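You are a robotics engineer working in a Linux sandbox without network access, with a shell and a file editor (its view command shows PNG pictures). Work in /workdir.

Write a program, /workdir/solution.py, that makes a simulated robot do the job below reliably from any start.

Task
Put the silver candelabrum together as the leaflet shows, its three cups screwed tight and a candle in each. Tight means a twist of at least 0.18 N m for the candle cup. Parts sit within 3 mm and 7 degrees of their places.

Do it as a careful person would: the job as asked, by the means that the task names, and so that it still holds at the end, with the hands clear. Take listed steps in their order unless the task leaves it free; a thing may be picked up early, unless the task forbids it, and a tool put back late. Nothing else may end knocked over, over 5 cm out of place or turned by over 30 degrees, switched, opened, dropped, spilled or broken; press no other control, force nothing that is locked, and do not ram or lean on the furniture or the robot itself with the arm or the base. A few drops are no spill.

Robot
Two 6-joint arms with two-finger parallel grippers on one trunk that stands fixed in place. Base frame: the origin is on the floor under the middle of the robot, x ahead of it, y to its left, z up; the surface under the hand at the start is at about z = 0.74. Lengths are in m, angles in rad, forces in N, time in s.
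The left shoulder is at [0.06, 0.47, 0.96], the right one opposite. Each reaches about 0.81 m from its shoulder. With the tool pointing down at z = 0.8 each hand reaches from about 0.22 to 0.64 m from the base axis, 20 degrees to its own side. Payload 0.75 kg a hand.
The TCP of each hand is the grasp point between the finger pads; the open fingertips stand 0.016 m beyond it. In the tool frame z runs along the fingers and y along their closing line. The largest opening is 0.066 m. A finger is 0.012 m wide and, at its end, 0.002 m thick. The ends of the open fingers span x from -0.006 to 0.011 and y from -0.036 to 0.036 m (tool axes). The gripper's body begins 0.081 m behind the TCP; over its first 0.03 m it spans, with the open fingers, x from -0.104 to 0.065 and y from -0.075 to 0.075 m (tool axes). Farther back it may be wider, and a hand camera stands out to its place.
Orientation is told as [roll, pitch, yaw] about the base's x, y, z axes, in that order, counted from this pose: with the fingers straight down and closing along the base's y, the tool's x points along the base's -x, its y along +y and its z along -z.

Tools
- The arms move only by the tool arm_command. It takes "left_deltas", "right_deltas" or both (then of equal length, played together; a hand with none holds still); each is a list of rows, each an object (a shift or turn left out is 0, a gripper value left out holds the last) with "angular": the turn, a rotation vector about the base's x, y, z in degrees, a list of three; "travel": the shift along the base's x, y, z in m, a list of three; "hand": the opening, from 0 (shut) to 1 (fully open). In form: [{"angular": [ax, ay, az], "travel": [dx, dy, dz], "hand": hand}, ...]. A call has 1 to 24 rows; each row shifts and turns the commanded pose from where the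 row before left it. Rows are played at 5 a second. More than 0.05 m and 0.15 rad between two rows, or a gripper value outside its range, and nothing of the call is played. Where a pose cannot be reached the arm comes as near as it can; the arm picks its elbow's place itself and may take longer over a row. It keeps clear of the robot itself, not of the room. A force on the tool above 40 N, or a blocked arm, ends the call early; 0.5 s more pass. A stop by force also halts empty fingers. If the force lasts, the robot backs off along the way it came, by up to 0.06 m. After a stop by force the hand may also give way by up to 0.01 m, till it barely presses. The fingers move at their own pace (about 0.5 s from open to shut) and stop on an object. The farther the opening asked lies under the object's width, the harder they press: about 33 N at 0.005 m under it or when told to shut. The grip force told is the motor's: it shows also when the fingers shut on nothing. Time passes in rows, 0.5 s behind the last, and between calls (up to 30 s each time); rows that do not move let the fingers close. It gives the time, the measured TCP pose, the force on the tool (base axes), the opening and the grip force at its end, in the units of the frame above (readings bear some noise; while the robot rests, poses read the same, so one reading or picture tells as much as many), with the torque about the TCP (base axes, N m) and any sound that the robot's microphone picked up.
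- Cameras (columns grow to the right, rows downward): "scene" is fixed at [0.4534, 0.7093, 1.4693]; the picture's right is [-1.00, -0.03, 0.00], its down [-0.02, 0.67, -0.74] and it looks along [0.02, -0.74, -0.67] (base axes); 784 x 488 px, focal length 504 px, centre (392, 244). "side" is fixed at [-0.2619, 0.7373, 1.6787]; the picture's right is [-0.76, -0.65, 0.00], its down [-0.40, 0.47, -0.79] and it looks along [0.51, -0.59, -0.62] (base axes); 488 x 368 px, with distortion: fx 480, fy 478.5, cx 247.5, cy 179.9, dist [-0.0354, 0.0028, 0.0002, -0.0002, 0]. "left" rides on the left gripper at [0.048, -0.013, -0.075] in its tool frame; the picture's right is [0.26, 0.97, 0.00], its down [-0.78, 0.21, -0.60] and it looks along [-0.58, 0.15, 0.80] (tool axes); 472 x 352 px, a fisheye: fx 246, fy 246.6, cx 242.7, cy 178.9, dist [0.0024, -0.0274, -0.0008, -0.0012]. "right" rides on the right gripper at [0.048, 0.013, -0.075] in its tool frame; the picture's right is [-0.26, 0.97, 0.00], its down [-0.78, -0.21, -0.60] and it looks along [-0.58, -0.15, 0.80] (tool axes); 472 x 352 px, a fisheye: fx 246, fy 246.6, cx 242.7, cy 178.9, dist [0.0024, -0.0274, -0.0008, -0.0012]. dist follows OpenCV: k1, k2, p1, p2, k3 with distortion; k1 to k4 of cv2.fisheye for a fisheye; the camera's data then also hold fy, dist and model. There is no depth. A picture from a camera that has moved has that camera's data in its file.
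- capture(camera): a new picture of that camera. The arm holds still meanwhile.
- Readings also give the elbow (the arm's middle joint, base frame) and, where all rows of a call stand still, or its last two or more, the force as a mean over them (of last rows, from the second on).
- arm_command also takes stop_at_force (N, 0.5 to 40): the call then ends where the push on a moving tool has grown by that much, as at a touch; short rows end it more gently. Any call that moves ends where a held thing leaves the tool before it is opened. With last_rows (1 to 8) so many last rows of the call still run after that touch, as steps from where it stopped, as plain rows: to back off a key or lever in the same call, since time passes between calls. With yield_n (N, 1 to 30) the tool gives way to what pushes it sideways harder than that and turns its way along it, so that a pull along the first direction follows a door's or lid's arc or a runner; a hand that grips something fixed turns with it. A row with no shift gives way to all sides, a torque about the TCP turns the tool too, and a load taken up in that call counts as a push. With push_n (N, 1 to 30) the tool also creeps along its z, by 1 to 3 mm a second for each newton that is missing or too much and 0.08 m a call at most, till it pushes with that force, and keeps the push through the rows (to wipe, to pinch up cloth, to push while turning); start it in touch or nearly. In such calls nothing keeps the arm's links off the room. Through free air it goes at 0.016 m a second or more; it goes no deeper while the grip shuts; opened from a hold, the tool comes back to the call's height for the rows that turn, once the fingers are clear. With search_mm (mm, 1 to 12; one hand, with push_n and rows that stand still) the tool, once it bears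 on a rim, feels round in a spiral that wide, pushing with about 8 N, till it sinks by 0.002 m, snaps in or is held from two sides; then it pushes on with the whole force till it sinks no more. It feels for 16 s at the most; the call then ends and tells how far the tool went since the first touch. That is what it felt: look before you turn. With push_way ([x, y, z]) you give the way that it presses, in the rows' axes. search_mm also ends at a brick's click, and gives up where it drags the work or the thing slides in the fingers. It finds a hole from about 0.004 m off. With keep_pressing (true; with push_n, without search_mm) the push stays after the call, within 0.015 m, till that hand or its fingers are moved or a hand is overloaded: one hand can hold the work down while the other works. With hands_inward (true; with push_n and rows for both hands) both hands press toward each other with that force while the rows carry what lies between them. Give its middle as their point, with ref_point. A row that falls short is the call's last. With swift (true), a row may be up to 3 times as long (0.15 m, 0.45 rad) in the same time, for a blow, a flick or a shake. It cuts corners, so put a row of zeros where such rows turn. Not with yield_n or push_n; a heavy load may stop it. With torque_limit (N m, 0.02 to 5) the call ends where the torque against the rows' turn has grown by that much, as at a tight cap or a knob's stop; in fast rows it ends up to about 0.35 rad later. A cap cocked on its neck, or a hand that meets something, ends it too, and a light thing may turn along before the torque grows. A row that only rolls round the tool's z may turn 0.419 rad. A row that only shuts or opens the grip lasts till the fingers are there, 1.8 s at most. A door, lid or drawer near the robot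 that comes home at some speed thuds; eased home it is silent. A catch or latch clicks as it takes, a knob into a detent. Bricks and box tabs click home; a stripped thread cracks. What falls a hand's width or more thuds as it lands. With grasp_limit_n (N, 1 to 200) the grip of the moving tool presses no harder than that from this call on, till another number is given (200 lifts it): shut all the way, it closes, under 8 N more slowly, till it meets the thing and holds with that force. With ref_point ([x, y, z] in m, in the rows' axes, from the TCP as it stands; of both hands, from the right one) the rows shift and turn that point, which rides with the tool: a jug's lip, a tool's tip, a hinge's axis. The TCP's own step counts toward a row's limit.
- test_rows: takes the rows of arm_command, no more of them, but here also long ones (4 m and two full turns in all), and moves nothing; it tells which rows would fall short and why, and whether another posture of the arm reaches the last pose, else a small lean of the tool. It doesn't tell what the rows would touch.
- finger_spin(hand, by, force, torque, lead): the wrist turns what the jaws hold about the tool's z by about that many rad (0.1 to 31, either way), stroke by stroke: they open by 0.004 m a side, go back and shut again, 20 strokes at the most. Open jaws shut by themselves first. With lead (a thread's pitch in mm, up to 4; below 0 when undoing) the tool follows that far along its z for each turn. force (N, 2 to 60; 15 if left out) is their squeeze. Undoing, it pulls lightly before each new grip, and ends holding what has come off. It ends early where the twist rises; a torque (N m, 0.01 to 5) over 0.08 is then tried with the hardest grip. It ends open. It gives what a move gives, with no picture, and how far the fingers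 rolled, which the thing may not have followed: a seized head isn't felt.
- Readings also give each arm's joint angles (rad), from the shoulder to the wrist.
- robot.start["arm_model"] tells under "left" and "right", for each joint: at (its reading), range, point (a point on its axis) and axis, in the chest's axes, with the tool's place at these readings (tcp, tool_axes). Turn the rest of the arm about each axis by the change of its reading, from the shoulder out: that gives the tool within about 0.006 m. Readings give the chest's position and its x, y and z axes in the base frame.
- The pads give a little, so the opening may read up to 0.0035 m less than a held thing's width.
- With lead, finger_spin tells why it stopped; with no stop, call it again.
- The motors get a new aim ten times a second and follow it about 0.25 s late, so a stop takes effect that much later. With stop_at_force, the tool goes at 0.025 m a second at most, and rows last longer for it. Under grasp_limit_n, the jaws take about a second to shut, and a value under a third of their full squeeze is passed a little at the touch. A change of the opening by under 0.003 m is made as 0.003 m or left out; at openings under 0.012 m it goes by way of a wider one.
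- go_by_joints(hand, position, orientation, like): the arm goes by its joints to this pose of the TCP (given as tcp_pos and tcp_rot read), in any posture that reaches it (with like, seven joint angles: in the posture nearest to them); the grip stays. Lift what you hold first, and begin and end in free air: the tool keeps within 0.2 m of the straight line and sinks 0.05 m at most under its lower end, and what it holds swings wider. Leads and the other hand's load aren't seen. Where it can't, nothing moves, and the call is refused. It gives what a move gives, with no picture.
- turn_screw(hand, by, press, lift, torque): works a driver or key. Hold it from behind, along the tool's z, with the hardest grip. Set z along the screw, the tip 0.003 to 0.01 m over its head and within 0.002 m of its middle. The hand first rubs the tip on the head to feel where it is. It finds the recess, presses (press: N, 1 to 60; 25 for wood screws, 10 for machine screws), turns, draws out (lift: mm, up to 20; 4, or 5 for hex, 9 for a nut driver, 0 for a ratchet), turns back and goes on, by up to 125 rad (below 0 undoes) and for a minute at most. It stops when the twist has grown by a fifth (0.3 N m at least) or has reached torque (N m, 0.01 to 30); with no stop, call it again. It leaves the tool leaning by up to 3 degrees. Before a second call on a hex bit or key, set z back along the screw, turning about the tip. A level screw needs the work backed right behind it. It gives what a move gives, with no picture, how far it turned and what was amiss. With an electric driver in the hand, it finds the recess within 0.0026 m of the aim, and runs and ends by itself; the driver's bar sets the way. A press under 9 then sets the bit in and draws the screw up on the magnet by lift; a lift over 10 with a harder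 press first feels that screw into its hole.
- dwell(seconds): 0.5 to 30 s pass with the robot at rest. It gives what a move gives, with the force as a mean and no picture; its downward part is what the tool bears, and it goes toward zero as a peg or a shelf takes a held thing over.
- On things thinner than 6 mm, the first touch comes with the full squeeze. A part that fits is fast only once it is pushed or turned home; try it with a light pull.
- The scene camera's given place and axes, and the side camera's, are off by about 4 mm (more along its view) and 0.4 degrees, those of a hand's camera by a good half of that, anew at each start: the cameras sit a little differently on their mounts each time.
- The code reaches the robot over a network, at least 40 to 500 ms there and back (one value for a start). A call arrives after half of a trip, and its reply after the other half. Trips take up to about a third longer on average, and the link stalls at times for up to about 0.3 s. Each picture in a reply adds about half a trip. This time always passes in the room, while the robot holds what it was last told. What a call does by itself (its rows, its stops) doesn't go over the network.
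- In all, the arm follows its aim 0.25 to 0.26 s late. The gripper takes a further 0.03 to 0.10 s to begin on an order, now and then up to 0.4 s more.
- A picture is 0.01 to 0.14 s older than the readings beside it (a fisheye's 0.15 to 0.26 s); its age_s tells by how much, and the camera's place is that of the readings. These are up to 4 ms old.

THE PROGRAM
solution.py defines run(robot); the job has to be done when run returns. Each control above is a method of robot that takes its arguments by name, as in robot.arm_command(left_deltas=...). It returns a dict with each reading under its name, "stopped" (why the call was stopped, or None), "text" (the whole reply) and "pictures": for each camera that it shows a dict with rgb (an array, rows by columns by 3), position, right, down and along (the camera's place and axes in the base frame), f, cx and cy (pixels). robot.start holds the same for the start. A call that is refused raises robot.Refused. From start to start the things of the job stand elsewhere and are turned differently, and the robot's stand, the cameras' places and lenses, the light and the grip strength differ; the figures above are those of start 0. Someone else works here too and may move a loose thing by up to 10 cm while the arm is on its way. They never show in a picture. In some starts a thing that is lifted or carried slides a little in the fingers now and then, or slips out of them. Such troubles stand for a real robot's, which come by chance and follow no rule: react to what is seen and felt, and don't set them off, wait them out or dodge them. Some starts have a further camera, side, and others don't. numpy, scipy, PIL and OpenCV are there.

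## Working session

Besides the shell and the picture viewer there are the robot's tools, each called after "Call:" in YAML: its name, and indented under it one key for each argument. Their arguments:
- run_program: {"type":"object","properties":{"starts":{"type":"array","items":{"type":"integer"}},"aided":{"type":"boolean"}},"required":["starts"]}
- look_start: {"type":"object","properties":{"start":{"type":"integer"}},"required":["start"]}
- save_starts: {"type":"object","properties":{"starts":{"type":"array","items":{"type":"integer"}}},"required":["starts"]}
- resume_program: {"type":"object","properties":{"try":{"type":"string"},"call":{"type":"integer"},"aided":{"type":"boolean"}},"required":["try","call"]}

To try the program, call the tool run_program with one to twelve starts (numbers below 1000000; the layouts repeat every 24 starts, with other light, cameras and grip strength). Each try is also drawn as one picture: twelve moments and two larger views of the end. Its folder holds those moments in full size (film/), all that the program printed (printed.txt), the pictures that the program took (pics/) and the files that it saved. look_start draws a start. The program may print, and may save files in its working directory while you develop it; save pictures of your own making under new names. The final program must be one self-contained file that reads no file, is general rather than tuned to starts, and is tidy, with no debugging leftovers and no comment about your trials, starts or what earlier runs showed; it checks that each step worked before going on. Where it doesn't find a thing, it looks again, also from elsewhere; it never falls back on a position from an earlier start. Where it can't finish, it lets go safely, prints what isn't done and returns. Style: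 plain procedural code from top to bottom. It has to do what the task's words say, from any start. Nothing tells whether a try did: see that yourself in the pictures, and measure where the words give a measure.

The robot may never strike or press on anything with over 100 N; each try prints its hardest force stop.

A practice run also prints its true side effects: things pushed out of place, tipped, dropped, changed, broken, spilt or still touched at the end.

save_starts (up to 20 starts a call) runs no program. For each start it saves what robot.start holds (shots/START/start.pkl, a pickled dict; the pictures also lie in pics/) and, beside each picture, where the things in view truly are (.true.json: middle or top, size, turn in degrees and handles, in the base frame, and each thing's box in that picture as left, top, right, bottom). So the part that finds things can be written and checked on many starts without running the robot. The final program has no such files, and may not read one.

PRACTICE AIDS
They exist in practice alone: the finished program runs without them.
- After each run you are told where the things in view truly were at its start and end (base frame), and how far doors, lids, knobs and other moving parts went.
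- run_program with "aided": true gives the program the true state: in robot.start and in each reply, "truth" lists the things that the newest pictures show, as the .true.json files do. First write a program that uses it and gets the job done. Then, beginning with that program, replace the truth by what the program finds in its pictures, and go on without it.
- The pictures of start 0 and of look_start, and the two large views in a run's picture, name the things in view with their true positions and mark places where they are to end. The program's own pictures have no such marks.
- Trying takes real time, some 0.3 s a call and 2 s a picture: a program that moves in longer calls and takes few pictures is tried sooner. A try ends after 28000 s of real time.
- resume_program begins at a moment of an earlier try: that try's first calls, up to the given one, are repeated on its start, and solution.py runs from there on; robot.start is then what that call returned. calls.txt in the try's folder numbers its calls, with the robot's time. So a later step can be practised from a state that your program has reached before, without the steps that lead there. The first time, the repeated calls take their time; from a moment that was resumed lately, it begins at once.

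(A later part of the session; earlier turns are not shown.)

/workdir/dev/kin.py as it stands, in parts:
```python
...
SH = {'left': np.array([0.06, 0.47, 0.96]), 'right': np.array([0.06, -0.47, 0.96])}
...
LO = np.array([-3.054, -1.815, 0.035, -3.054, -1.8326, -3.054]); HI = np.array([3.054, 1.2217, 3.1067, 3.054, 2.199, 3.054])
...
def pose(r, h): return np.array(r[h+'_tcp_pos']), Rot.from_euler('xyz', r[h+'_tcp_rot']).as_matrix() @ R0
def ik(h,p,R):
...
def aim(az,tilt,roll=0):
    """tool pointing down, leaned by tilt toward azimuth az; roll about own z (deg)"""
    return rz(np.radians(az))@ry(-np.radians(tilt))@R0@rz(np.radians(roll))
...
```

View /workdir/v/a.png

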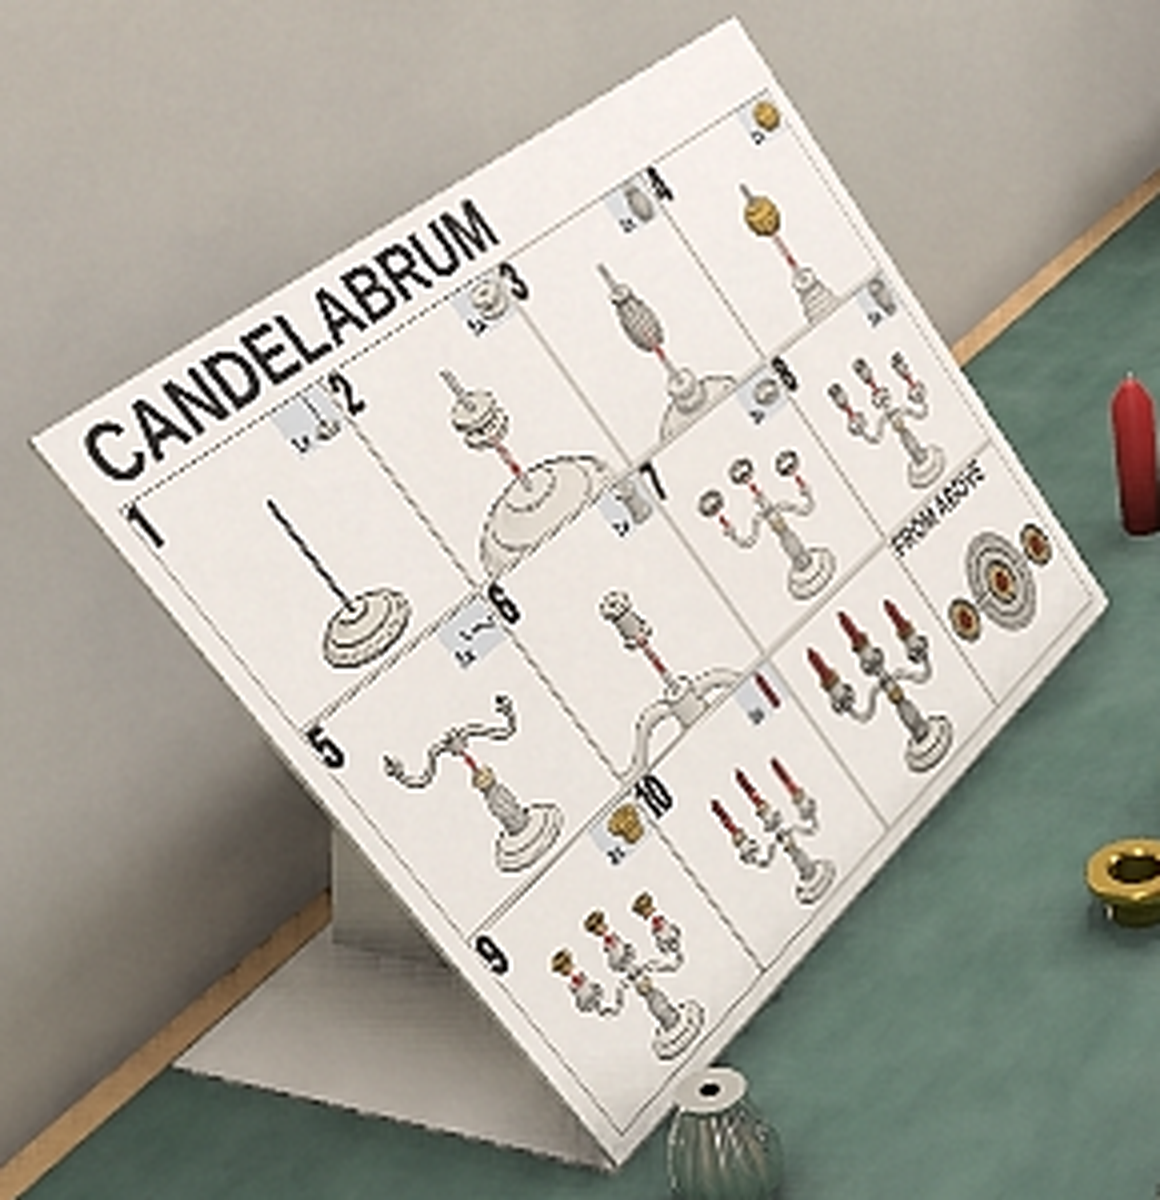

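```bash
cd /workdir; cat > dev/probe_body.py <<'EOF'
import time, os, pickle
def run(robot):
    print(os.getcwd(), os.path.exists('/workdir/dev/kin.py'), os.cpu_count())
    S = dict(r=robot.start)
    cmd = {h: pose(robot.start, h) for h in SH}
    log = []
    def go(h, p, R, hand=None, hold=2):
        p0, Ra = cmd[h]
        d = np.array(p) - p0
        w = Rot.from_matrix(R @ Ra.T).as_rotvec()
        n = int(max(np.linalg.norm(d)/0.04, np.linalg.norm(w)/0.14)) + 1
        rows = [dict(travel=list(d/n), angular=list(np.degrees(w/n))) for i in range(n)] + [{} for i in range(hold)]
        if hand is not None: rows[0]['hand'] = hand
        for i in range(0, len(rows), 24):
            r = robot.arm_command(**{h+'_deltas': rows[i:i+24]})
            short = [k for k in r if 'reach' in k]
            if short or r['stopped']: print(short, [r[k] for k in short], r['stopped'])
        cmd[h] = (np.array(p), R)
        S['r'] = r
        pm, Rm = pose(r, h)
        print(h, np.round(p, 3), 'err', np.round((pm-p)*1000, 1), np.round(np.degrees(Rot.from_matrix(Rm@R.T).as_rotvec()), 2), r[h+'_contact_force'], r[h+'_ft_torque'], r['t'])
    def cap(c):
        x = robot.capture(camera=c)
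        log.append(dict(cam=c, pic=x['pictures'][c], truth=x['truth'], r={k: v for k, v in S['r'].items() if k not in ('pictures', 'truth')}, cmd=dict(cmd)))
    rng = np.random.default_rng(int(robot.start['left_tcp_pos'][0]*1e4))
    for h, sg in (('left', 1), ('right', -1)):
        go(h, SH[h]+[0.25, 0, 0.04], aim(0, 0))
    cap('scene')
    for h, sg in (('left', 1), ('right', -1)):
        k = 0
        while k < 26:
            az = -sg*rng.uniform(5, 65); rad = rng.uniform(0.28, 0.62); tilt = rng.uniform(-20, 35); roll = rng.uniform(-50, 50) if k % 2 else 0
            if k >= 20: roll = sg*rng.uniform(110, 160); tilt = rng.uniform(10, 55)
            p = SH[h]+[rad*np.cos(np.radians(az)), rad*np.sin(np.radians(az)), rng.uniform(-0.015, 0.06)]
            R = aim(az+rng.uniform(-15, 15), tilt, roll)
            q = ik(h, p, R)
            if q is None or q[2] < 0.6 or (q < LO+.1).any() or (q > HI-.1).any() or p[0] > 0.58 or p[0] < 0.3 or q[4] < 0.3: continue
            go(h, p, R); cap(h); k += 1
        go(h, SH[h]+[0.25, 0, 0.04], aim(0, 0, sg*60))
        go(h, SH[h]+[0.25, 0, 0.04], aim(0, 0))
    pickle.dump(log, open('log.pkl', 'wb'))
EOF
sed '/^if __name__/,$d' dev/kin.py > solution.py; cat dev/probe_body.py >> solution.py
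```

```text
(no output)
```

Call:
run_program:
  starts: [0,9,17]
  aided: true

```text
start 0: the program ran to its end; ended at 154 s after 111 calls; force stops 0; side effects: none; picture: runs/004_start0/film.png
truly, at the start (base frame, m): candelabrum foot middle [0.458, -0.026, 0.822], turned 48.0 degrees; reel collar middle [0.467, 0.201, 0.748], turned -30.0 degrees; fluted stem middle [0.399, 0.108, 0.764], turned -119.0 degrees; gilt knop middle [0.617, 0.115, 0.749], turned 125.0 degrees; silver branch middle [0.533, 0.323, 0.753], turned 5.0 degrees; plain riser middle [0.542, 0.123, 0.753], turned 148.0 degrees; drip pan middle [0.298, -0.101, 0.745], turned 4.0 degrees; gilt nozzle middle [0.32, 0.015, 0.751], turned 147.0 degrees; red candle middle [0.528, -0.302, 0.779], turned -95.0 degrees; drip pan middle [0.331, -0.269, 0.745], turned -71.0 degrees; gilt nozzle middle [0.471, -0.214, 0.751], turned -25.0 degrees; red candle middle [0.452, -0.359, 0.779], turned 4.0 degrees; drip pan middle [0.35, -0.384, 0.745], turned -87.0 degrees; gilt nozzle middle [0.498, -0.408, 0.751], turned 83.0 degrees; red candle middle [0.615, -0.005, 0.779], turned -133.0 degrees; candle cup middle [0.629, -0.116, 0.758], turned 174.0 degrees
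truly, at the end (base frame, m): candelabrum foot middle [0.458, -0.026, 0.822], turned 48.0 degrees; reel collar middle [0.467, 0.201, 0.748], turned -30.0 degrees; fluted stem middle [0.399, 0.108, 0.764], turned -119.0 degrees; gilt knop middle [0.617, 0.115, 0.749], turned 125.0 degrees; silver branch middle [0.533, 0.323, 0.753], turned 5.0 degrees; plain riser middle [0.542, 0.123, 0.753], turned 148.0 degrees; drip pan middle [0.298, -0.101, 0.745], turned 4.0 degrees; gilt nozzle middle [0.32, 0.015, 0.751], turned 147.0 degrees; red candle middle [0.528, -0.302, 0.779], turned -95.0 degrees; drip pan middle [0.331, -0.269, 0.745], turned -71.0 degrees; gilt nozzle middle [0.471, -0.214, 0.751], turned -25.0 degrees; red candle middle [0.452, -0.359, 0.779], turned 4.0 degrees; drip pan middle [0.35, -0.384, 0.745], turned -87.0 degrees; gilt nozzle middle [0.498, -0.408, 0.751], turned 83.0 degrees; red candle middle [0.615, -0.005, 0.779], turned -133.0 degrees; candle cup middle [0.629, -0.116, 0.758], turned 174.0 degrees
] [0.2, -0.24, 0.04] 88.2
right [ 0.414 -0.416  0.964] err [ 0.2  2.2 -5.8] [ 0.12  1.   -0.14] [9.3, 1.5, 1.0] [-0.11, 0.2, -0.03] 90.9
right [ 0.531 -0.253  0.986] err [-2.8 -1.7  0.9] [ 0.71  0.52 -0.4 ] [-13.7, -6.1, -5.5] [0.19, -0.2, -0.05] 93.4
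right [ 0.364 -0.434  0.988] err [0.2 5.  1.4] [0.46 0.45 0.38] [8.0, 0.9, 3.0] [-0.06, 0.28, 0.04] 96.1
right [ 0.336 -0.025  1.015] err [ 0.8 -2.2 -1. ] [ 0.53  0.25 -0.34] [-8.0, -14.0, -5.8] [0.19, -0.2, -0.03] 99.6
right [ 0.536 -0.309  0.953] err [-1.8  0.8  3.8] [0.86 0.11 0.27] [2.5, 1.1, 4.2] [-0.11, 0.27, 0.01] 102.7
right [ 0.473 -0.307  0.984] err [ 1.5  0.3 -8. ] [0.58 2.04 0.42] [8.3, 1.6, -0.9] [0.06, -0.21, -0.03] 105.4
right [ 0.441 -0.435  1.003] err [-3.8  0.8 -0.2] [0.51 0.09 0.37] [-7.2, 0.9, -4.5] [0.0, -0.3, 0.02] 108.9
right [ 0.454 -0.225  0.97 ] err [-2.6 -1.7  1.3] [ 0.63  0.27 -0.91] [-13.0, -8.0, -3.6] [0.12, -0.25, -0.02] 111.6
right [ 0.544 -0.321  0.976] err [ -1.1   3.2 -13.6] [-0.17  1.66  0.21] [9.3, 3.4, -0.9] [-0.15, 0.25, -0.03] 114.5
right [ 0.31  -0.269  1.009] err [ 3.9  0.3 -3.7] [ 0.09  0.03 -0.59] [8.6, 5.6, 1.7] [0.19, -0.23, 0.02] 117.2
right [ 0.445 -0.195  1.017] err [-3.2  1.7 -0.3] [ 0.49 -0.13 -0.06] [-12.9, -8.2, -5.7] [0.11, -0.24, 0.01] 119.3
right [ 0.475 -0.394  0.997] err [-3.   2.7 -8.2] [0.99 1.5  0.37] [8.6, 2.4, 2.3] [-0.02, 0.22, 0.02] 121.9
right [ 0.341 -0.09   0.973] err [-2.3 -0.6  1.2] [ 0.48  0.4  -0.21] [-9.1, -13.4, -4.3] [0.18, -0.24, 0.05] 125.0
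right [ 0.353 -0.264  0.99 ] err [-2.2  2.8 -3.6] [-0.59  0.61  0.3 ] [9.2, 7.0, 2.0] [-0.1, 0.22, 0.01] 127.9
right [ 0.555 -0.141  1.011] err [-4.2  0.7 -3.3] [-1.16  2.48  0.16] [-8.3, -5.8, -0.7] [-0.13, 0.12, 0.0] 133.6
right [ 0.538 -0.303  0.988] err [ -1.3   5.1 -10.6] [-0.75  2.95  0.02] [9.5, 3.2, -0.7] [0.08, -0.11, -0.04] 135.9
right [ 0.507 -0.048  0.971] err [-3.4 -1.8 -2. ] [-1.54  1.93  0.45] [-7.1, -7.9, 0.5] [-0.09, 0.13, -0.04] 138.6
right [ 0.44  -0.215  0.954] err [-0.4  4.5 -7.1] [-1.6   2.44 -0.38] [7.7, 4.5, -1.7] [0.17, -0.19, -0.05] 140.9
right [ 0.381 -0.428  0.951] err [-3.4  1.5 -0.9] [-0.56  2.57 -0.04] [5.9, 1.0, -1.7] [0.07, -0.25, 0.04] 143.4
right [ 0.479 -0.148  0.968] err [-2.7 -2.3 -2.7] [-1.74  2.15 -0.28] [-6.7, -7.3, -1.0] [-0.11, 0.2, -0.01] 146.3
right [ 0.31 -0.47  1.  ] err [1.7 1.3 1.9] [ 1.11  0.88 -0.12] [7.3, 0.6, 0.2] [-0.09, -0.29, 0.03] 150.8
right [ 0.31 -0.47  1.  ] err [0.2 1.9 1.9] [ 0.69  0.23 -0.  ] [6.8, 0.2, 2.8] [-0.02, 0.28, 0.03] 153.5

start 9: the program ran to its end; ended at 171 s after 111 calls; force stops 0; side effects: none; picture: runs/004_start9/film.png
truly, at the start (base frame, m): candelabrum foot middle [0.335, -0.169, 0.822], turned -11.0 degrees; reel collar middle [0.322, 0.359, 0.748], turned 144.0 degrees; fluted stem middle [0.355, 0.291, 0.764], turned -178.0 degrees; gilt knop middle [0.488, 0.149, 0.749], turned 62.0 degrees; silver branch middle [0.51, 0.423, 0.753], turned 153.0 degrees; plain riser middle [0.552, 0.241, 0.753], turned -69.0 degrees; drip pan middle [0.321, -0.33, 0.745], turned 173.0 degrees; gilt nozzle middle [0.459, -0.025, 0.751], turned 25.0 degrees; red candle middle [0.457, -0.275, 0.779], turned -109.0 degrees; drip pan middle [0.325, 0.171, 0.745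], turned 40.0 degrees; gilt nozzle middle [0.384, -0.002, 0.751], turned 57.0 degrees; red candle middle [0.549, -0.016, 0.779], turned 132.0 degrees; drip pan middle [0.588, -0.32, 0.745], turned 113.0 degrees; gilt nozzle middle [0.656, -0.229, 0.751], turned 91.0 degrees; red candle middle [0.593, 0.145, 0.779], turned 178.0 degrees; candle cup middle [0.59, 0.063, 0.758], turned 171.0 degrees
truly, at the end (base frame, m): candelabrum foot middle [0.335, -0.169, 0.822], turned -11.0 degrees; reel collar middle [0.322, 0.359, 0.748], turned 144.0 degrees; fluted stem middle [0.355, 0.291, 0.764], turned -178.0 degrees; gilt knop middle [0.488, 0.149, 0.749], turned 62.0 degrees; silver branch middle [0.51, 0.423, 0.753], turned 153.0 degrees; plain riser middle [0.552, 0.241, 0.753], turned -69.0 degrees; drip pan middle [0.321, -0.33, 0.745], turned 173.0 degrees; gilt nozzle middle [0.459, -0.025, 0.751], turned 25.0 degrees; red candle middle [0.457, -0.275, 0.779], turned -109.0 degrees; drip pan middle [0.325, 0.171, 0.745], turned 40.0 degrees; gilt nozzle middle [0.384, -0.002, 0.751], turned 57.0 degrees; red candle middle [0.549, -0.016, 0.779], turned 132.0 degrees; drip pan middle [0.588, -0.32, 0.745], turned 113.0 degrees; gilt nozzle middle [0.656, -0.229, 0.751], turned 91.0 degrees; red candle middle [0.593, 0.145, 0.779], turned 178.0 degrees; candle cup middle [0.59, 0.063, 0.758], turned 171.0 degrees
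, -2.9] [-0.18, 0.25, 0.01] 104.6
right [ 0.349 -0.366  0.987] err [ 1.8  2.1 -0.3] [0.84 0.59 0.51] [8.1, 4.2, 0.4] [0.15, -0.27, 0.0] 107.4
right [ 0.31  -0.137  1.002] err [-1.1 -2.1  1.7] [ 0.1   0.87 -0.76] [-7.2, -10.2, -4.9] [0.2, -0.27, -0.05] 110.6
right [ 0.41  -0.317  1.012] err [ 0.5  1.  -4.7] [0.28 1.55 0.52] [8.8, 4.3, 3.3] [-0.1, 0.25, 0.01] 113.5
right [ 0.54  -0.337  0.985] err [-4.  -0.5  0. ] [0.56 1.44 0.5 ] [-6.5, -1.3, 0.2] [-0.09, 0.28, 0.04] 115.9
right [ 0.344 -0.006  0.945] err [-2.6 -3.4  0.1] [0.22 0.81 0.44] [-7.6, -10.9, -2.2] [0.21, -0.2, 0.04] 119.4
right [ 0.319 -0.362  0.962] err [-1.1  0.8  3.2] [0.43 1.73 0.43] [8.1, 3.0, 0.5] [-0.02, -0.27, -0.05] 122.8
right [ 0.5   -0.354  0.955] err [-3.5  0.7  1.4] [0.79 0.17 0.49] [-10.8, -2.4, -2.5] [0.1, -0.25, 0.02] 126.1
right [ 0.406 -0.368  1.006] err [ 1.8  0.5 -3.7] [ 0.47  1.57 -0.16] [10.3, 1.4, 1.1] [0.05, -0.27, -0.03] 128.7
right [ 0.377 -0.365  1.003] err [-0.  -0.7 -0.9] [0.57 1.83 0.42] [9.5, 1.8, 2.2] [-0.08, 0.23, 0.05] 130.8
right [ 0.481 -0.425  1.012] err [-4.4 -1.5 -0.2] [1.18 1.14 0.26] [-8.4, 0.2, -4.1] [0.01, 0.07, -0.05] 133.2
right [ 0.578 -0.29   0.977] err [-0.9 -1.8 -0.2] [0.53 0.54 0.28] [-13.4, -5.5, -4.0] [0.09, -0.31, 0.03] 135.7
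right [ 0.321 -0.345  0.992] err [ 1.8  1.4 -2.7] [ 0.45  1.83 -0.47] [9.2, 4.5, 0.9] [0.13, -0.14, -0.06] 138.7
right [ 0.4   -0.352  1.016] err [-0.7  1.  -2.8] [0.31 1.56 0.65] [9.2, 2.6, 2.2] [-0.14, 0.29, 0.06] 141.4
right [ 0.332 -0.106  0.995] err [-0.1 -2.2  0.6] [ 0.21 -0.    0.2 ] [-6.0, -8.7, -3.7] [0.22, -0.18, 0.03] 144.4
right [ 0.535 -0.366  0.983] err [-6.7 -0.6  1.4] [-0.71  2.22 -0.02] [-7.3, -0.3, -0.2] [-0.13, 0.28, -0.03] 149.2
right [ 0.537 -0.316  1.011] err [ -0.1  -0.4 -10.4] [-1.22  3.47 -0.24] [11.2, 3.7, 2.3] [-0.1, 0.27, -0.09] 151.3
right [ 0.343 -0.028  0.972] err [ 0.2 -4.   1.9] [-1.87  1.05 -0.09] [-6.5, -9.1, -3.5] [0.17, -0.2, -0.03] 154.7
right [ 0.562 -0.382  0.973] err [-4.1  0.9 -0.5] [-0.42  1.81 -0.18] [-13.2, -1.9, -2.9] [0.09, -0.3, -0.03] 158.4
right [ 0.438 -0.26   1.014] err [ 1.9 -1.5 -6.7] [-2.12  2.74 -0.16] [8.1, 4.0, 3.2] [-0.16, 0.24, 0.01] 161.0
right [ 0.563 -0.327  0.946] err [-5.5 -3.1 -0.7] [-1.02  2.27  0.12] [-8.1, -3.1, -0.3] [-0.04, 0.26, -0.05] 163.5
right [ 0.31 -0.47  1.  ] err [-0.2  0.4  1.1] [0.68 1.19 0.56] [8.9, 0.4, 1.0] [-0.08, -0.29, 0.04] 167.7
right [ 0.31 -0.47  1.  ] err [-1.  -0.9  2.7] [0.91 0.69 0.62] [7.9, 0.5, 2.0] [-0.04, 0.23, 0.03] 170.4

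start 17: the program ran to its end; ended at 155 s after 111 calls; force stops 0; side effects: none; picture: runs/004_start17/film.png
truly, at the start (base frame, m): candelabrum foot middle [0.403, -0.215, 0.822], turned -7.0 degrees; reel collar middle [0.435, -0.016, 0.748], turned -167.0 degrees; fluted stem middle [0.52, -0.1, 0.764], turned 42.0 degrees; gilt knop middle [0.532, 0.043, 0.749], turned 57.0 degrees; silver branch middle [0.546, 0.296, 0.753], turned -115.0 degrees; plain riser middle [0.377, 0.138, 0.753], turned 53.0 degrees; drip pan middle [0.32, -0.512, 0.745], turned -168.0 degrees; gilt nozzle middle [0.328, 0.004, 0.751], turned -72.0 degrees; red candle middle [0.286, -0.27, 0.779], turned -4.0 degrees; drip pan middle [0.523, -0.257, 0.745], turned 26.0 degrees; gilt nozzle middle [0.618, 0.036, 0.751], turned 77.0 degrees; red candle middle [0.592, -0.104, 0.779], turned 80.0 degrees; drip pan middle [0.422, -0.486, 0.745], turned -125.0 degrees; gilt nozzle middle [0.758, -0.299, 0.751], turned -176.0 degrees; red candle middle [0.55, -0.18, 0.779], turned -135.0 degrees; candle cup middle [0.294, -0.37, 0.758], turned -31.0 degrees
truly, at the end (base frame, m): candelabrum foot middle [0.403, -0.215, 0.822], turned -7.0 degrees; reel collar middle [0.435, -0.016, 0.748], turned -167.0 degrees; fluted stem middle [0.52, -0.1, 0.764], turned 42.0 degrees; gilt knop middle [0.532, 0.043, 0.749], turned 57.0 degrees; silver branch middle [0.546, 0.296, 0.753], turned -115.0 degrees; plain riser middle [0.377, 0.138, 0.753], turned 53.0 degrees; drip pan middle [0.32, -0.512, 0.745], turned -168.0 degrees; gilt nozzle middle [0.328, 0.004, 0.751], turned -72.0 degrees; red candle middle [0.286, -0.27, 0.779], turned -4.0 degrees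; drip pan middle [0.523, -0.257, 0.745], turned 26.0 degrees; gilt nozzle middle [0.618, 0.036, 0.751], turned 77.0 degrees; red candle middle [0.592, -0.104, 0.779], turned 80.0 degrees; drip pan middle [0.422, -0.486, 0.745], turned -125.0 degrees; gilt nozzle middle [0.758, -0.299, 0.751], turned -176.0 degrees; red candle middle [0.55, -0.18, 0.779], turned -135.0 degrees; candle cup middle [0.294, -0.37, 0.758], turned -31.0 degrees
0.2, -0.05] 95.0
right [ 0.41  -0.099  0.983] err [ -0.4  -1.2 -15.9] [-0.91  0.68  0.22] [6.8, 6.1, -2.2] [0.16, -0.07, 0.04] 97.3
right [ 0.476 -0.394  0.971] err [-1.2  0.6 -7.9] [0.38 0.71 0.13] [7.2, 2.1, -0.5] [0.0, -0.19, 0.0] 100.1
right [ 0.312 -0.329  0.985] err [ 0.5 -0.9 -0.1] [0.53 0.42 0.1 ] [7.1, 2.6, 0.4] [0.12, -0.13, 0.02] 102.4
right [ 0.375 -0.058  1.007] err [-0.2 -3.4  0.3] [ 0.36  0.68 -0.31] [-8.6, -10.6, -4.4] [0.19, -0.08, -0.03] 105.0
right [ 0.382 -0.302  0.955] err [-1.3 -1.4 -6.6] [-0.38  0.68  0.43] [7.3, 4.6, -0.3] [-0.09, 0.15, 0.0] 108.1
right [ 0.337 -0.186  1.01 ] err [-1.9 -3.6  0.6] [ 0.03 -0.7   0.19] [-5.5, -6.4, -3.2] [0.08, -0.18, 0.03] 110.1
right [ 0.344 -0.197  0.956] err [-3.  -0.7 -6.3] [-0.51  0.75  0.47] [5.9, 6.2, -0.1] [-0.15, 0.14, 0.01] 112.3
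right [ 0.407 -0.103  0.979] err [-2.5 -4.2 -1. ] [-0.02 -0.42  0.08] [-5.5, -6.6, -2.3] [0.11, -0.21, 0.03] 114.4
right [ 0.431 -0.315  1.012] err [ 0.1  1.7 -6.8] [-0.27  0.67  0.12] [7.6, 4.1, 0.4] [0.08, -0.07, -0.03] 116.8
right [0.338 0.012 1.017] err [-0.3 -3.7 -1.8] [-0.27 -0.49 -0.12] [-6.3, -10.4, -3.4] [0.12, -0.18, 0.0] 119.9
right [ 0.561 -0.314  0.954] err [-4.3 -0.5 -0.9] [0.27 0.08 0.01] [-11.1, -2.5, -1.1] [0.08, -0.17, -0.02] 123.1
right [ 0.519 -0.288  0.982] err [-2.4 -1.9  0.3] [-0.06 -0.39  0.28] [-13.3, -6.0, -3.7] [0.05, -0.19, 0.03] 125.0
right [ 0.472 -0.036  0.986] err [-1.7 -3.6 -2.1] [-0.08  0.1  -0.18] [-11.8, -11.9, -4.7] [0.16, -0.08, 0.02] 127.6
right [ 0.438 -0.217  0.958] err [ -2.2  -0.  -13.6] [-0.31  1.79 -0.49] [12.4, 8.8, -1.1] [0.13, -0.14, -0.06] 130.1
right [ 0.36  -0.366  0.962] err [-2.7  0.1 -0.9] [-0.57  2.6   0.12] [7.1, 2.6, 0.5] [-0.1, 0.2, 0.0] 134.3
right [ 0.456 -0.013  0.952] err [-4.1 -4.4 -1.2] [-1.08  1.57  0.66] [-6.4, -8.8, -1.5] [0.21, -0.09, 0.03] 137.6
right [ 0.386 -0.297  1.01 ] err [ 0.2  1.7 -2.9] [-0.62  2.24  0.59] [6.0, 4.8, -0.3] [0.1, -0.15, 0.03] 140.4
right [ 0.338 -0.148  1.005] err [-2.7 -5.9 -0. ] [-1.1   1.35  0.61] [-4.6, -5.2, -1.2] [-0.12, 0.1, 0.04] 142.7
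right [0.408 0.021 0.964] err [-1.2 -3.1 -5. ] [-1.15  1.56  0.2 ] [-6.7, -11.7, -1.4] [0.16, -0.07, 0.03] 144.9
right [ 0.397 -0.321  0.956] err [-2.2 -2.2 -4.1] [-0.55  2.45  0.54] [7.4, 3.3, -0.7] [-0.03, 0.0, 0.03] 147.9
right [ 0.31 -0.47  1.  ] err [-2.9 -0.6 -3.3] [0.89 1.34 0.62] [0.4, 1.3, -3.9] [0.04, -0.21, 0.02] 152.0
right [ 0.31 -0.47  1.  ] err [-2.2 -2.4 -1.2] [0.28 0.69 0.4 ] [3.5, 0.4, -1.9] [0.03, -0.18, 0.06] 154.6
```

```bash
cd /workdir; head -3 runs/004_start0/printed.txt; ls -la runs/004_start*/ | head -40; python3 -c "
import pickle,numpy as np
from PIL import Image
L=pickle.load(open('runs/004_start0/log.pkl','rb'))
print(L[1]['truth'][:2] if isinstance(L[1]['truth'],list) else L[1]['truth'])
W=Image.new('RGB',(472*3,352*3))
for i,k in enumerate([1,2,3,21,22,28,29,30,48]): W.paste(Image.fromarray(L[k]['pic']['rgb']),((i%3)*472,(i//3)*352))
W.save('v/a.png')
"
```

```text
/workdir/runs/004_start0 True 2
left [0.31 0.47 1.  ] err [ 0.9 -0.1  2.5] [-0.92  0.57  0.  ] [8.1, -0.4, 2.8] [0.08, 0.21, 0.02] 3.2
right [ 0.31 -0.47  1.  ] err [3.4 0.  5.2] [ 0.29 -0.11 -0.11] [8.2, 1.7, 1.1] [-0.08, -0.2, 0.0] 5.7
runs/004_start0/:
total 28148
drwxr-xr-x 4 agent agent     4096 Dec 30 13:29 .
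drwxr-xr-x 6 agent agent     4096 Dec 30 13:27 ..
-rw-r--r-- 1 agent agent     2262 Jan  1  1970 calls.txt
drwxr-xr-x 2 agent agent     4096 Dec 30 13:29 film
-rw-r--r-- 1 agent agent  1454027 Jan  1  1970 film.png
-rw-r--r-- 1 agent agent 27328899 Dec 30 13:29 log.pkl
drwxr-xr-x 2 agent agent     4096 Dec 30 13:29 pics
-rw-r--r-- 1 agent agent     7428 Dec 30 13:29 printed.txt
-rw-r--r-- 1 agent agent     4364 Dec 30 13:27 solution.py

runs/004_start17/:
total 28244
drwxr-xr-x 4 agent agent     4096 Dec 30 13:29 .
drwxr-xr-x 6 agent agent     4096 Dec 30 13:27 ..
-rw-r--r-- 1 agent agent     2268 Jan  1  1970 calls.txt
drwxr-xr-x 2 agent agent     4096 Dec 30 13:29 film
-rw-r--r-- 1 agent agent  1553300 Jan  1  1970 film.png
-rw-r--r-- 1 agent agent 27328447 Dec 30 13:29 log.pkl
drwxr-xr-x 2 agent agent     4096 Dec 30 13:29 pics
-rw-r--r-- 1 agent agent     6424 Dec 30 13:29 printed.txt
-rw-r--r-- 1 agent agent     4364 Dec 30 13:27 solution.py

runs/004_start9/:
total 28272
drwxr-xr-x 4 agent agent     4096 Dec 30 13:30 .
drwxr-xr-x 6 agent agent     4096 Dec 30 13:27 ..
-rw-r--r-- 1 agent agent     2274 Jan  1  1970 calls.txt
drwxr-xr-x 2 agent agent     4096 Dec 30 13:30 film
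-rw-r--r-- 1 agent agent  1580877 Jan  1  1970 film.png
-rw-r--r-- 1 agent agent 27328582 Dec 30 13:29 log.pkl
drwxr-xr-x 2 agent agent     4096 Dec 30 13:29 pics
-rw-r--r-- 1 agent agent     6405 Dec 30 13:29 printed.txt
-rw-r--r-- 1 agent agent     4364 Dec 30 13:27 solution.py
[{'name': 'candelabrum foot', 'centre': [0.458, -0.026, 0.822], 'size': [0.124, 0.124, 0.164], 'yaw': 48.0, 'tilt': 0, 'foot_top_z': [0.74, 0.903]}, {'name': 'reel collar', 'centre': [0.467, 0.201, 0.748], 'size': [0.037, 0.035, 0.016], 'yaw': -30.0, 'tilt': 0, 'foot_top_z': [0.74, 0.756]}]
```

View /workdir/v/a.png

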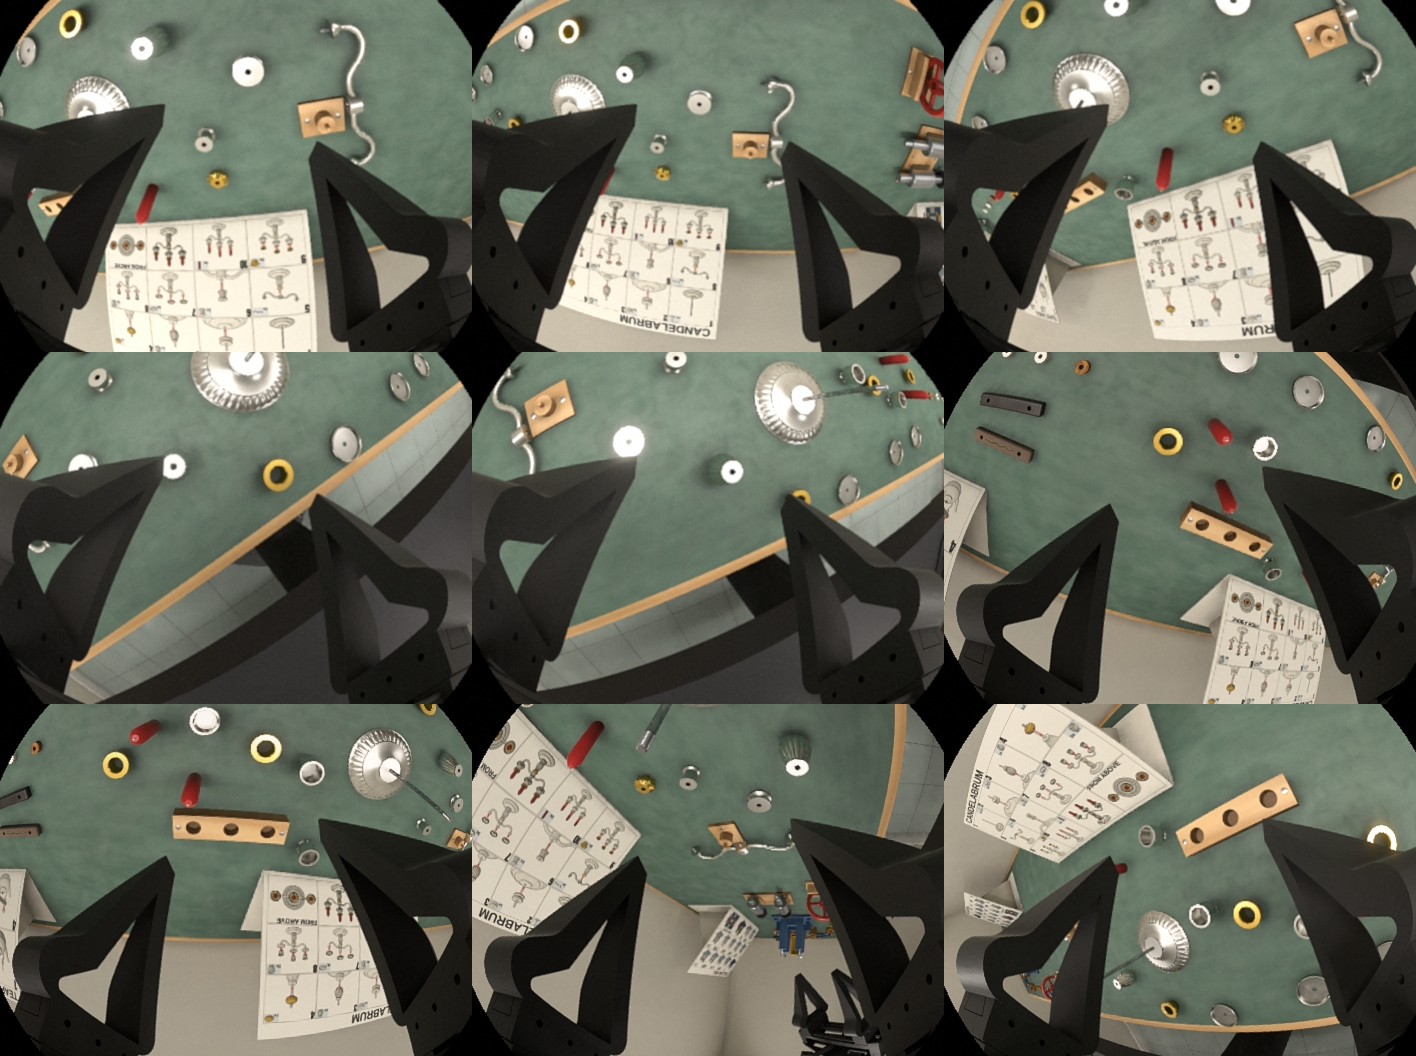

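```bash
cd /workdir; cat > dev/base_body.py <<'EOF'
import time, os, pickle
class Bot:
    def __init__(s, robot):
        s.robot = robot; s.r = robot.start; s.cmd = {h: pose(robot.start, h) for h in SH}; s.log = []; s.f = open('out.txt', 'w')
    def say(s, *a): print(*a, file=s.f, flush=True)
    def call(s, h, rows, **kw):
        r = s.robot.arm_command(**{h+'_deltas': rows}, **kw); s.r = r
        short = [r[k] for k in r if 'reach' in k]
        if short or r['stopped']: s.say(short, r['stopped'])
        return r
    def go(s, h, p, R=None, hand=None, hold=1, step=0.04, **kw):
        p0, Ra = s.cmd[h]
        if R is None: R = Ra
        d = np.array(p) - p0
        w = Rot.from_matrix(R @ Ra.T).as_rotvec()
        n = int(max(np.linalg.norm(d)/step, np.linalg.norm(w)/0.14)) + 1
        rows = [dict(travel=list(d/n), angular=list(np.degrees(w/n))) for i in range(n)] + [{} for i in range(hold)]
        if hand is not None: rows[0]['hand'] = hand
        for i in range(0, len(rows), 24): r = s.call(h, rows[i:i+24], **kw)
        s.cmd[h] = (np.array(p), R)
        pm, Rm = pose(r, h)
        s.say(h, np.round(p, 3), 'err', np.round((pm-p)*1000, 1), np.round(np.degrees(Rot.from_matrix(Rm@R.T).as_rotvec()), 2), r[h+'_contact_force'], r[h+'_grip_width'], r['t'])
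    def cap(s, c, tag=''):
        x = s.robot.capture(camera=c)
        s.log.append(dict(cam=c, tag=tag, pic=x['pictures'][c], truth=x.get('truth'), r={k: v for k, v in s.r.items() if k not in ('pictures', 'truth')}, cmd=dict(s.cmd)))
        return x
    def done(s): pickle.dump(s.log, open('log.pkl', 'wb'))
EOF
cat > dev/p2.py <<'EOF'
def run(robot):
    b = Bot(robot)
    for h in SH: b.go(h, SH[h]+[0.25, 0, 0.04], aim(0, 0))
    jobs = [('left', 'collar', .322, .359, .756), ('left', 'stem', .355, .291, .788), ('left', 'knop', .488, .149, .758), ('left', 'riser', .552, .241, .766),
            ('left', 'hub', .505, .41, .765), ('left', 'end', .60, .385, .765), ('left', 'end2', .42, .47, .765), ('left', 'cup', .59, .063, .776),
            ('right', 'pan', .588, -.32, .75), ('right', 'nozzle', .656, -.229, .762), ('right', 'candle', .457, -.275, .818), ('right', 'rod', .335, -.169, .903)]
    last = 'left'
    for h, n, x, y, z in jobs:
        if h != last: b.go(last, SH[last]+[0.25, 0, 0.04], aim(0, 0)); last = h
        az = np.degrees(np.arctan2(y-SH[h][1], x-SH[h][0]))
        if n == 'cup': az = -70
        if n == 'knop': az = -25
        if n == 'nozzle': az = 5
        u = np.array([np.cos(np.radians(az)), np.sin(np.radians(az)), 0])
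        far = np.hypot(x-SH[h][0], y-SH[h][1]) > 0.56
        if n == 'cup': az = -40; u = np.array([np.cos(np.radians(az)), np.sin(np.radians(az)), 0])
        P = np.array([x, y, z])
        t0 = 30 if far else 0
        b.go(h, [x, y, 0.94], aim(az, t0+(15 if far else 0)))
        b.go(h, P+u*0.02+[0, 0, 0.03], aim(az, t0), hold=3); b.cap(h, n+'_top')
        b.go(h, P+u*0.0+[0, 0, 0.02], aim(az, 30), hold=3); b.cap(h, n+'_30')
        if n not in ('cup', 'knop', 'nozzle'):
            b.go(h, P+u*0.01+[0, 0, max(0.015, 0.785-z)], aim(az, 50), hold=3); b.cap(h, n+'_50')
        if n == 'rod':
            b.go(h, [x-u[0]*.03, y-u[1]*.03, 0.80], aim(az, 45), hold=3); b.cap(h, 'foot')
            b.go(h, [x-u[0]*.03, y-u[1]*.03, 0.94], aim(az, 45))
        else: b.go(h, [x, y, 0.94], aim(az, t0+15))
    b.go('right', [0.42, -0.10, 1.05], aim(90, 60))
    for k, (az, op) in enumerate([(0, 1), (0, 0.4), (-90, 1), (-90, 0.4), (-45, 0.0)]):
        b.go('left', [0.42, 0.06, 1.0], aim(az, 0), hand=op, hold=4); b.cap('right', f'grip{k}'); b.cap('scene', f'grip{k}'); b.cap('left', f'own{k}')
    b.done()
EOF
mk(){ sed '/^if __name__/,$d' dev/kin.py > solution.py; cat dev/base_body.py $1 >> solution.py; }; mk dev/p2.py; echo 'cd /workdir; sed "/^if __name__/,\$d" dev/kin.py > solution.py; cat dev/base_body.py $1 >> solution.py' > dev/mk.sh
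```

```text
(no output)
```

Call:
run_program:
  starts: [9]
  aided: true

```text
start 9: the program ran to its end; ended at 152 s after 116 calls; force stops 1, the hardest at 85 N; side effects: none; picture: runs/005_start9/film.png
truly, at the start (base frame, m): candelabrum foot middle [0.335, -0.169, 0.822], turned -11.0 degrees; reel collar middle [0.322, 0.359, 0.748], turned 144.0 degrees; fluted stem middle [0.355, 0.291, 0.764], turned -178.0 degrees; gilt knop middle [0.488, 0.149, 0.749], turned 62.0 degrees; silver branch middle [0.51, 0.423, 0.753], turned 153.0 degrees; plain riser middle [0.552, 0.241, 0.753], turned -69.0 degrees; drip pan middle [0.321, -0.33, 0.745], turned 173.0 degrees; gilt nozzle middle [0.459, -0.025, 0.751], turned 25.0 degrees; red candle middle [0.457, -0.275, 0.779], turned -109.0 degrees; drip pan middle [0.325, 0.171, 0.745], turned 40.0 degrees; gilt nozzle middle [0.384, -0.002, 0.751], turned 57.0 degrees; red candle middle [0.549, -0.016, 0.779], turned 132.0 degrees; drip pan middle [0.588, -0.32, 0.745], turned 113.0 degrees; gilt nozzle middle [0.656, -0.229, 0.751], turned 91.0 degrees; red candle middle [0.593, 0.145, 0.779], turned 178.0 degrees; candle cup middle [0.59, 0.063, 0.758], turned 171.0 degrees
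truly, at the end (base frame, m): candelabrum foot middle [0.335, -0.169, 0.822], turned -11.0 degrees; reel collar middle [0.322, 0.359, 0.748], turned 144.0 degrees; fluted stem middle [0.379, 0.236, 0.764], turned 177.0 degrees; gilt knop middle [0.488, 0.149, 0.749], turned 62.0 degrees; silver branch middle [0.51, 0.423, 0.753], turned 153.0 degrees; plain riser middle [0.552, 0.241, 0.753], turned -69.0 degrees; drip pan middle [0.321, -0.33, 0.745], turned 173.0 degrees; gilt nozzle middle [0.459, -0.025, 0.751], turned 25.0 degrees; red candle middle [0.457, -0.275, 0.779], turned -109.0 degrees; drip pan middle [0.325, 0.171, 0.745], turned 40.0 degrees; gilt nozzle middle [0.384, -0.002, 0.751], turned 57.0 degrees; red candle middle [0.549, -0.016, 0.779], turned 132.0 degrees; drip pan middle [0.588, -0.32, 0.745], turned 113.0 degrees; gilt nozzle middle [0.656, -0.229, 0.751], turned 91.0 degrees; red candle middle [0.593, 0.145, 0.779], turned 178.0 degrees; candle cup middle [0.59, 0.063, 0.758], turned 171.0 degrees
```

```bash
cd /workdir; grep -n -B1 -A1 '^\[' runs/005_start9/out.txt | cut -c1-220; cat > dev/sheet.py <<'EOF'
import sys,pickle,numpy as np
from PIL import Image, ImageDraw
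def sheet(ims,out='/workdir/v/a.png',cols=3,labels=None,scale=1):
    ims=[Image.fromarray(i) if isinstance(i,np.ndarray) else i for i in ims]
    if scale!=1: ims=[i.resize((int(i.width*scale),int(i.height*scale)),Image.LANCZOS) for i in ims]
    w=max(i.width for i in ims);h=max(i.height for i in ims)
    W=Image.new('RGB',(w*cols,h*((len(ims)+cols-1)//cols)))
    for k,i in enumerate(ims):
        W.paste(i,((k%cols)*w,(k//cols)*h))
        if labels: ImageDraw.Draw(W).text(((k%cols)*w+3,(k//cols)*h+3),str(labels[k]),fill='yellow')
    W.save(out)
EOF
python3 -c "
import sys; sys.path.insert(0,'dev')
from sheet import *
L=pickle.load(open('runs/005_start9/log.pkl','rb'))
A=[l for l in L if not l['tag'].startswith(('grip','own'))]
print(len(A))
sheet([l['pic']['rgb'][20:290,110:380] for l in A[:20]],'v/a.png',5,[l['tag'] for l in A])
sheet([l['pic']['rgb'][20:290,110:380] for l in A[20:]],'v/b.png',5,[l['tag'] for l in A[20:]])
"
```

```text
4-left [0.34  0.351 0.786] err [0.8 0.6 9. ] [-1.11 -0.28  0.44] [2.5, -0.4, 4.3] 0.0659 9.6
5:["row 4 (row 4: the arm can't take that pose from this posture; short by 0.005 m and 0.122 rad)"] None
6-left [0.322 0.359 0.776] err [ 1.9 -0.5  5.9] [ 3.19  9.95 -0.39] [7.2, -3.9, -3.9] 0.0659 11.5
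7:["row 1 (row 1: the arm can't take that pose from this posture; short by 0.004 m and 0.105 rad)"] None
8-left [0.331 0.355 0.785] err [-6.5  2.9 -2.5] [10.9  27.66 -0.55] [7.6, -3.5, -3.4] 0.0659 13.0
9:["row 1 (row 1: the arm can't take that pose from this posture; short by 0.03 m and 0.122 rad)"] None
10-left [0.322 0.359 0.94 ] err [   2.9   -1.1 -156.6] [-3.05 -4.7  -0.16] [6.9, -4.0, -4.7] 0.0659 14.4
11-left [0.355 0.291 0.94 ] err [   0.     2.4 -153.7] [-3.93 -4.72  0.09] [-7.2, 5.3, 1.6] 0.0659 16.3
12:[] stopped in row 3 (left hand): the force on the tool passed its limit at 85 N (the readings are from after the stop); the commanded pose is now the measured one
13-left [0.372 0.281 0.818] err [-12.6  10.4 -60.1] [-3.59 -4.72 -1.09] [-2.0, 1.6, 8.2] 0.0659 17.6
14:["row 3 (row 3: the arm can't take that pose from this posture; short by 0.006 m and 0.122 rad)"] None
15-left [0.355 0.291 0.808] err [  2.6   3.9 -47.9] [ 4.68  7.79 -0.88] [-2.5, 8.2, 20.5] 0.0652 19.4
16:["row 1 (row 1: the arm can't take that pose from this posture; short by 0.003 m and 0.105 rad)"] None
17-left [0.364 0.286 0.803] err [ -5.9   9.2 -42.8] [15.06 24.42 -0.82] [-3.5, 9.8, 22.4] 0.0652 20.7
18-left [0.355 0.291 0.94 ] err [-11.2  11.  -51.6] [15.04 25.85 -0.54] [-4.8, 3.1, -3.0] 0.0659 23.6
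19:['row 5 (row 5: joint 5 at its end (1 is at the shoulder); short by 0.019 m and 0.035 rad)'] None
20-left [0.488 0.149 0.94 ] err [-19.5  24.4 -55. ] [11.23 25.3  -0.91] [-11.6, 9.0, -1.9] 0.0659 25.7
21:['row 2 (row 2: joint 2 at its end (1 is at the shoulder); short by 0.01 m and 0.0 rad)'] None
22-left [0.506 0.141 0.788] err [-28.6  26.7  51.7] [10.17 23.85 -1.12] [-4.1, 2.5, 6.5] 0.0659 26.9
--
24-left [0.488 0.149 0.94 ] err [-34.7  29.6  34.3] [11.61 24.86 -1.28] [-13.3, 8.9, -3.7] 0.0659 31.8
25:['row 2 (row 2: joint 5 at its end (1 is at the shoulder); short by 0.003 m and 0.017 rad)'] None
26-left [0.552 0.241 0.94 ] err [-57.8  -5.3  33.3] [ 8.72 20.35 -1.25] [-17.2, 9.0, -4.1] 0.0659 33.1
--
46-left [0.59  0.063 0.94 ] err [-54.6  -1.4  30.3] [14.8  17.23 -1.03] [-15.5, 13.9, -4.8] 0.0659 79.8
47:['row 3 (row 3: joint 2 at its end (1 is at the shoulder); short by 0.011 m and 0.017 rad)'] None
48-left [0.605 0.05  0.806] err [-62.8   3.   74. ] [11.31 13.36 -1.23] [-5.6, 3.3, 2.0] 0.0659 81.2
--
54-right [ 0.588 -0.32   0.77 ] err [ -6.1  -1.4 -15.7] [-0.09  2.15  0.4 ] [11.8, 3.3, -3.0] 0.0659 96.7
55:["row 2 (row 2: the arm can't take that pose from this posture; short by 0.004 m and 0.07 rad)"] None
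56-right [ 0.598 -0.317  0.785] err [-14.3  -4.3 -29.4] [-3.32 13.21  0.4 ] [9.5, 0.7, -6.0] 0.0659 98.3
--
71-right [ 0.315 -0.191  0.8  ] err [-7.6 -1.5 -5.7] [-7.64  7.81  0.54] [2.8, 2.2, 4.5] 0.0659 132.2
72:["row 2 (row 2: the arm can't take that pose from this posture; short by 0.03 m and 0.0 rad)"] None
73-right [ 0.315 -0.191  0.94 ] err [ -13.6   -7.4 -119.1] [-9.27  9.    0.46] [0.0, -3.2, -7.4] 0.0659 134.0
74:["row 1 (row 1: the arm can't take that pose from this posture; short by 0.029 m and 0.122 rad)"] None
75-right [ 0.42 -0.1   1.05] err [-118.5  -98.2 -228.4] [-26.52  10.54 -41.07] [-0.8, -2.3, -7.3] 0.0659 135.0
76:['row 11 (row 11: joint 5 at its end (1 is at the shoulder); short by 0.029 m and 0.0 rad)'] None
77-left [0.42 0.06 1.  ] err [-69.2  26.8  77.7] [-0.15 16.5  -0.87] [-12.1, 12.9, -9.3] 0.0659 138.0
78-left [0.42 0.06 1.  ] err [-69.2  26.1  73.2] [ 0.33 16.79 -0.72] [7.2, -6.3, 5.3] 0.026 141.1
79:['row 1 (row 1: joint 5 at its end (1 is at the shoulder); short by 0.002 m and 0.07 rad)'] None
80-left [0.42 0.06 1.  ] err [-69.9  27.3  72.2] [13.53 12.73 85.1 ] [7.8, -7.3, 6.6] 0.0659 143.2
34
```

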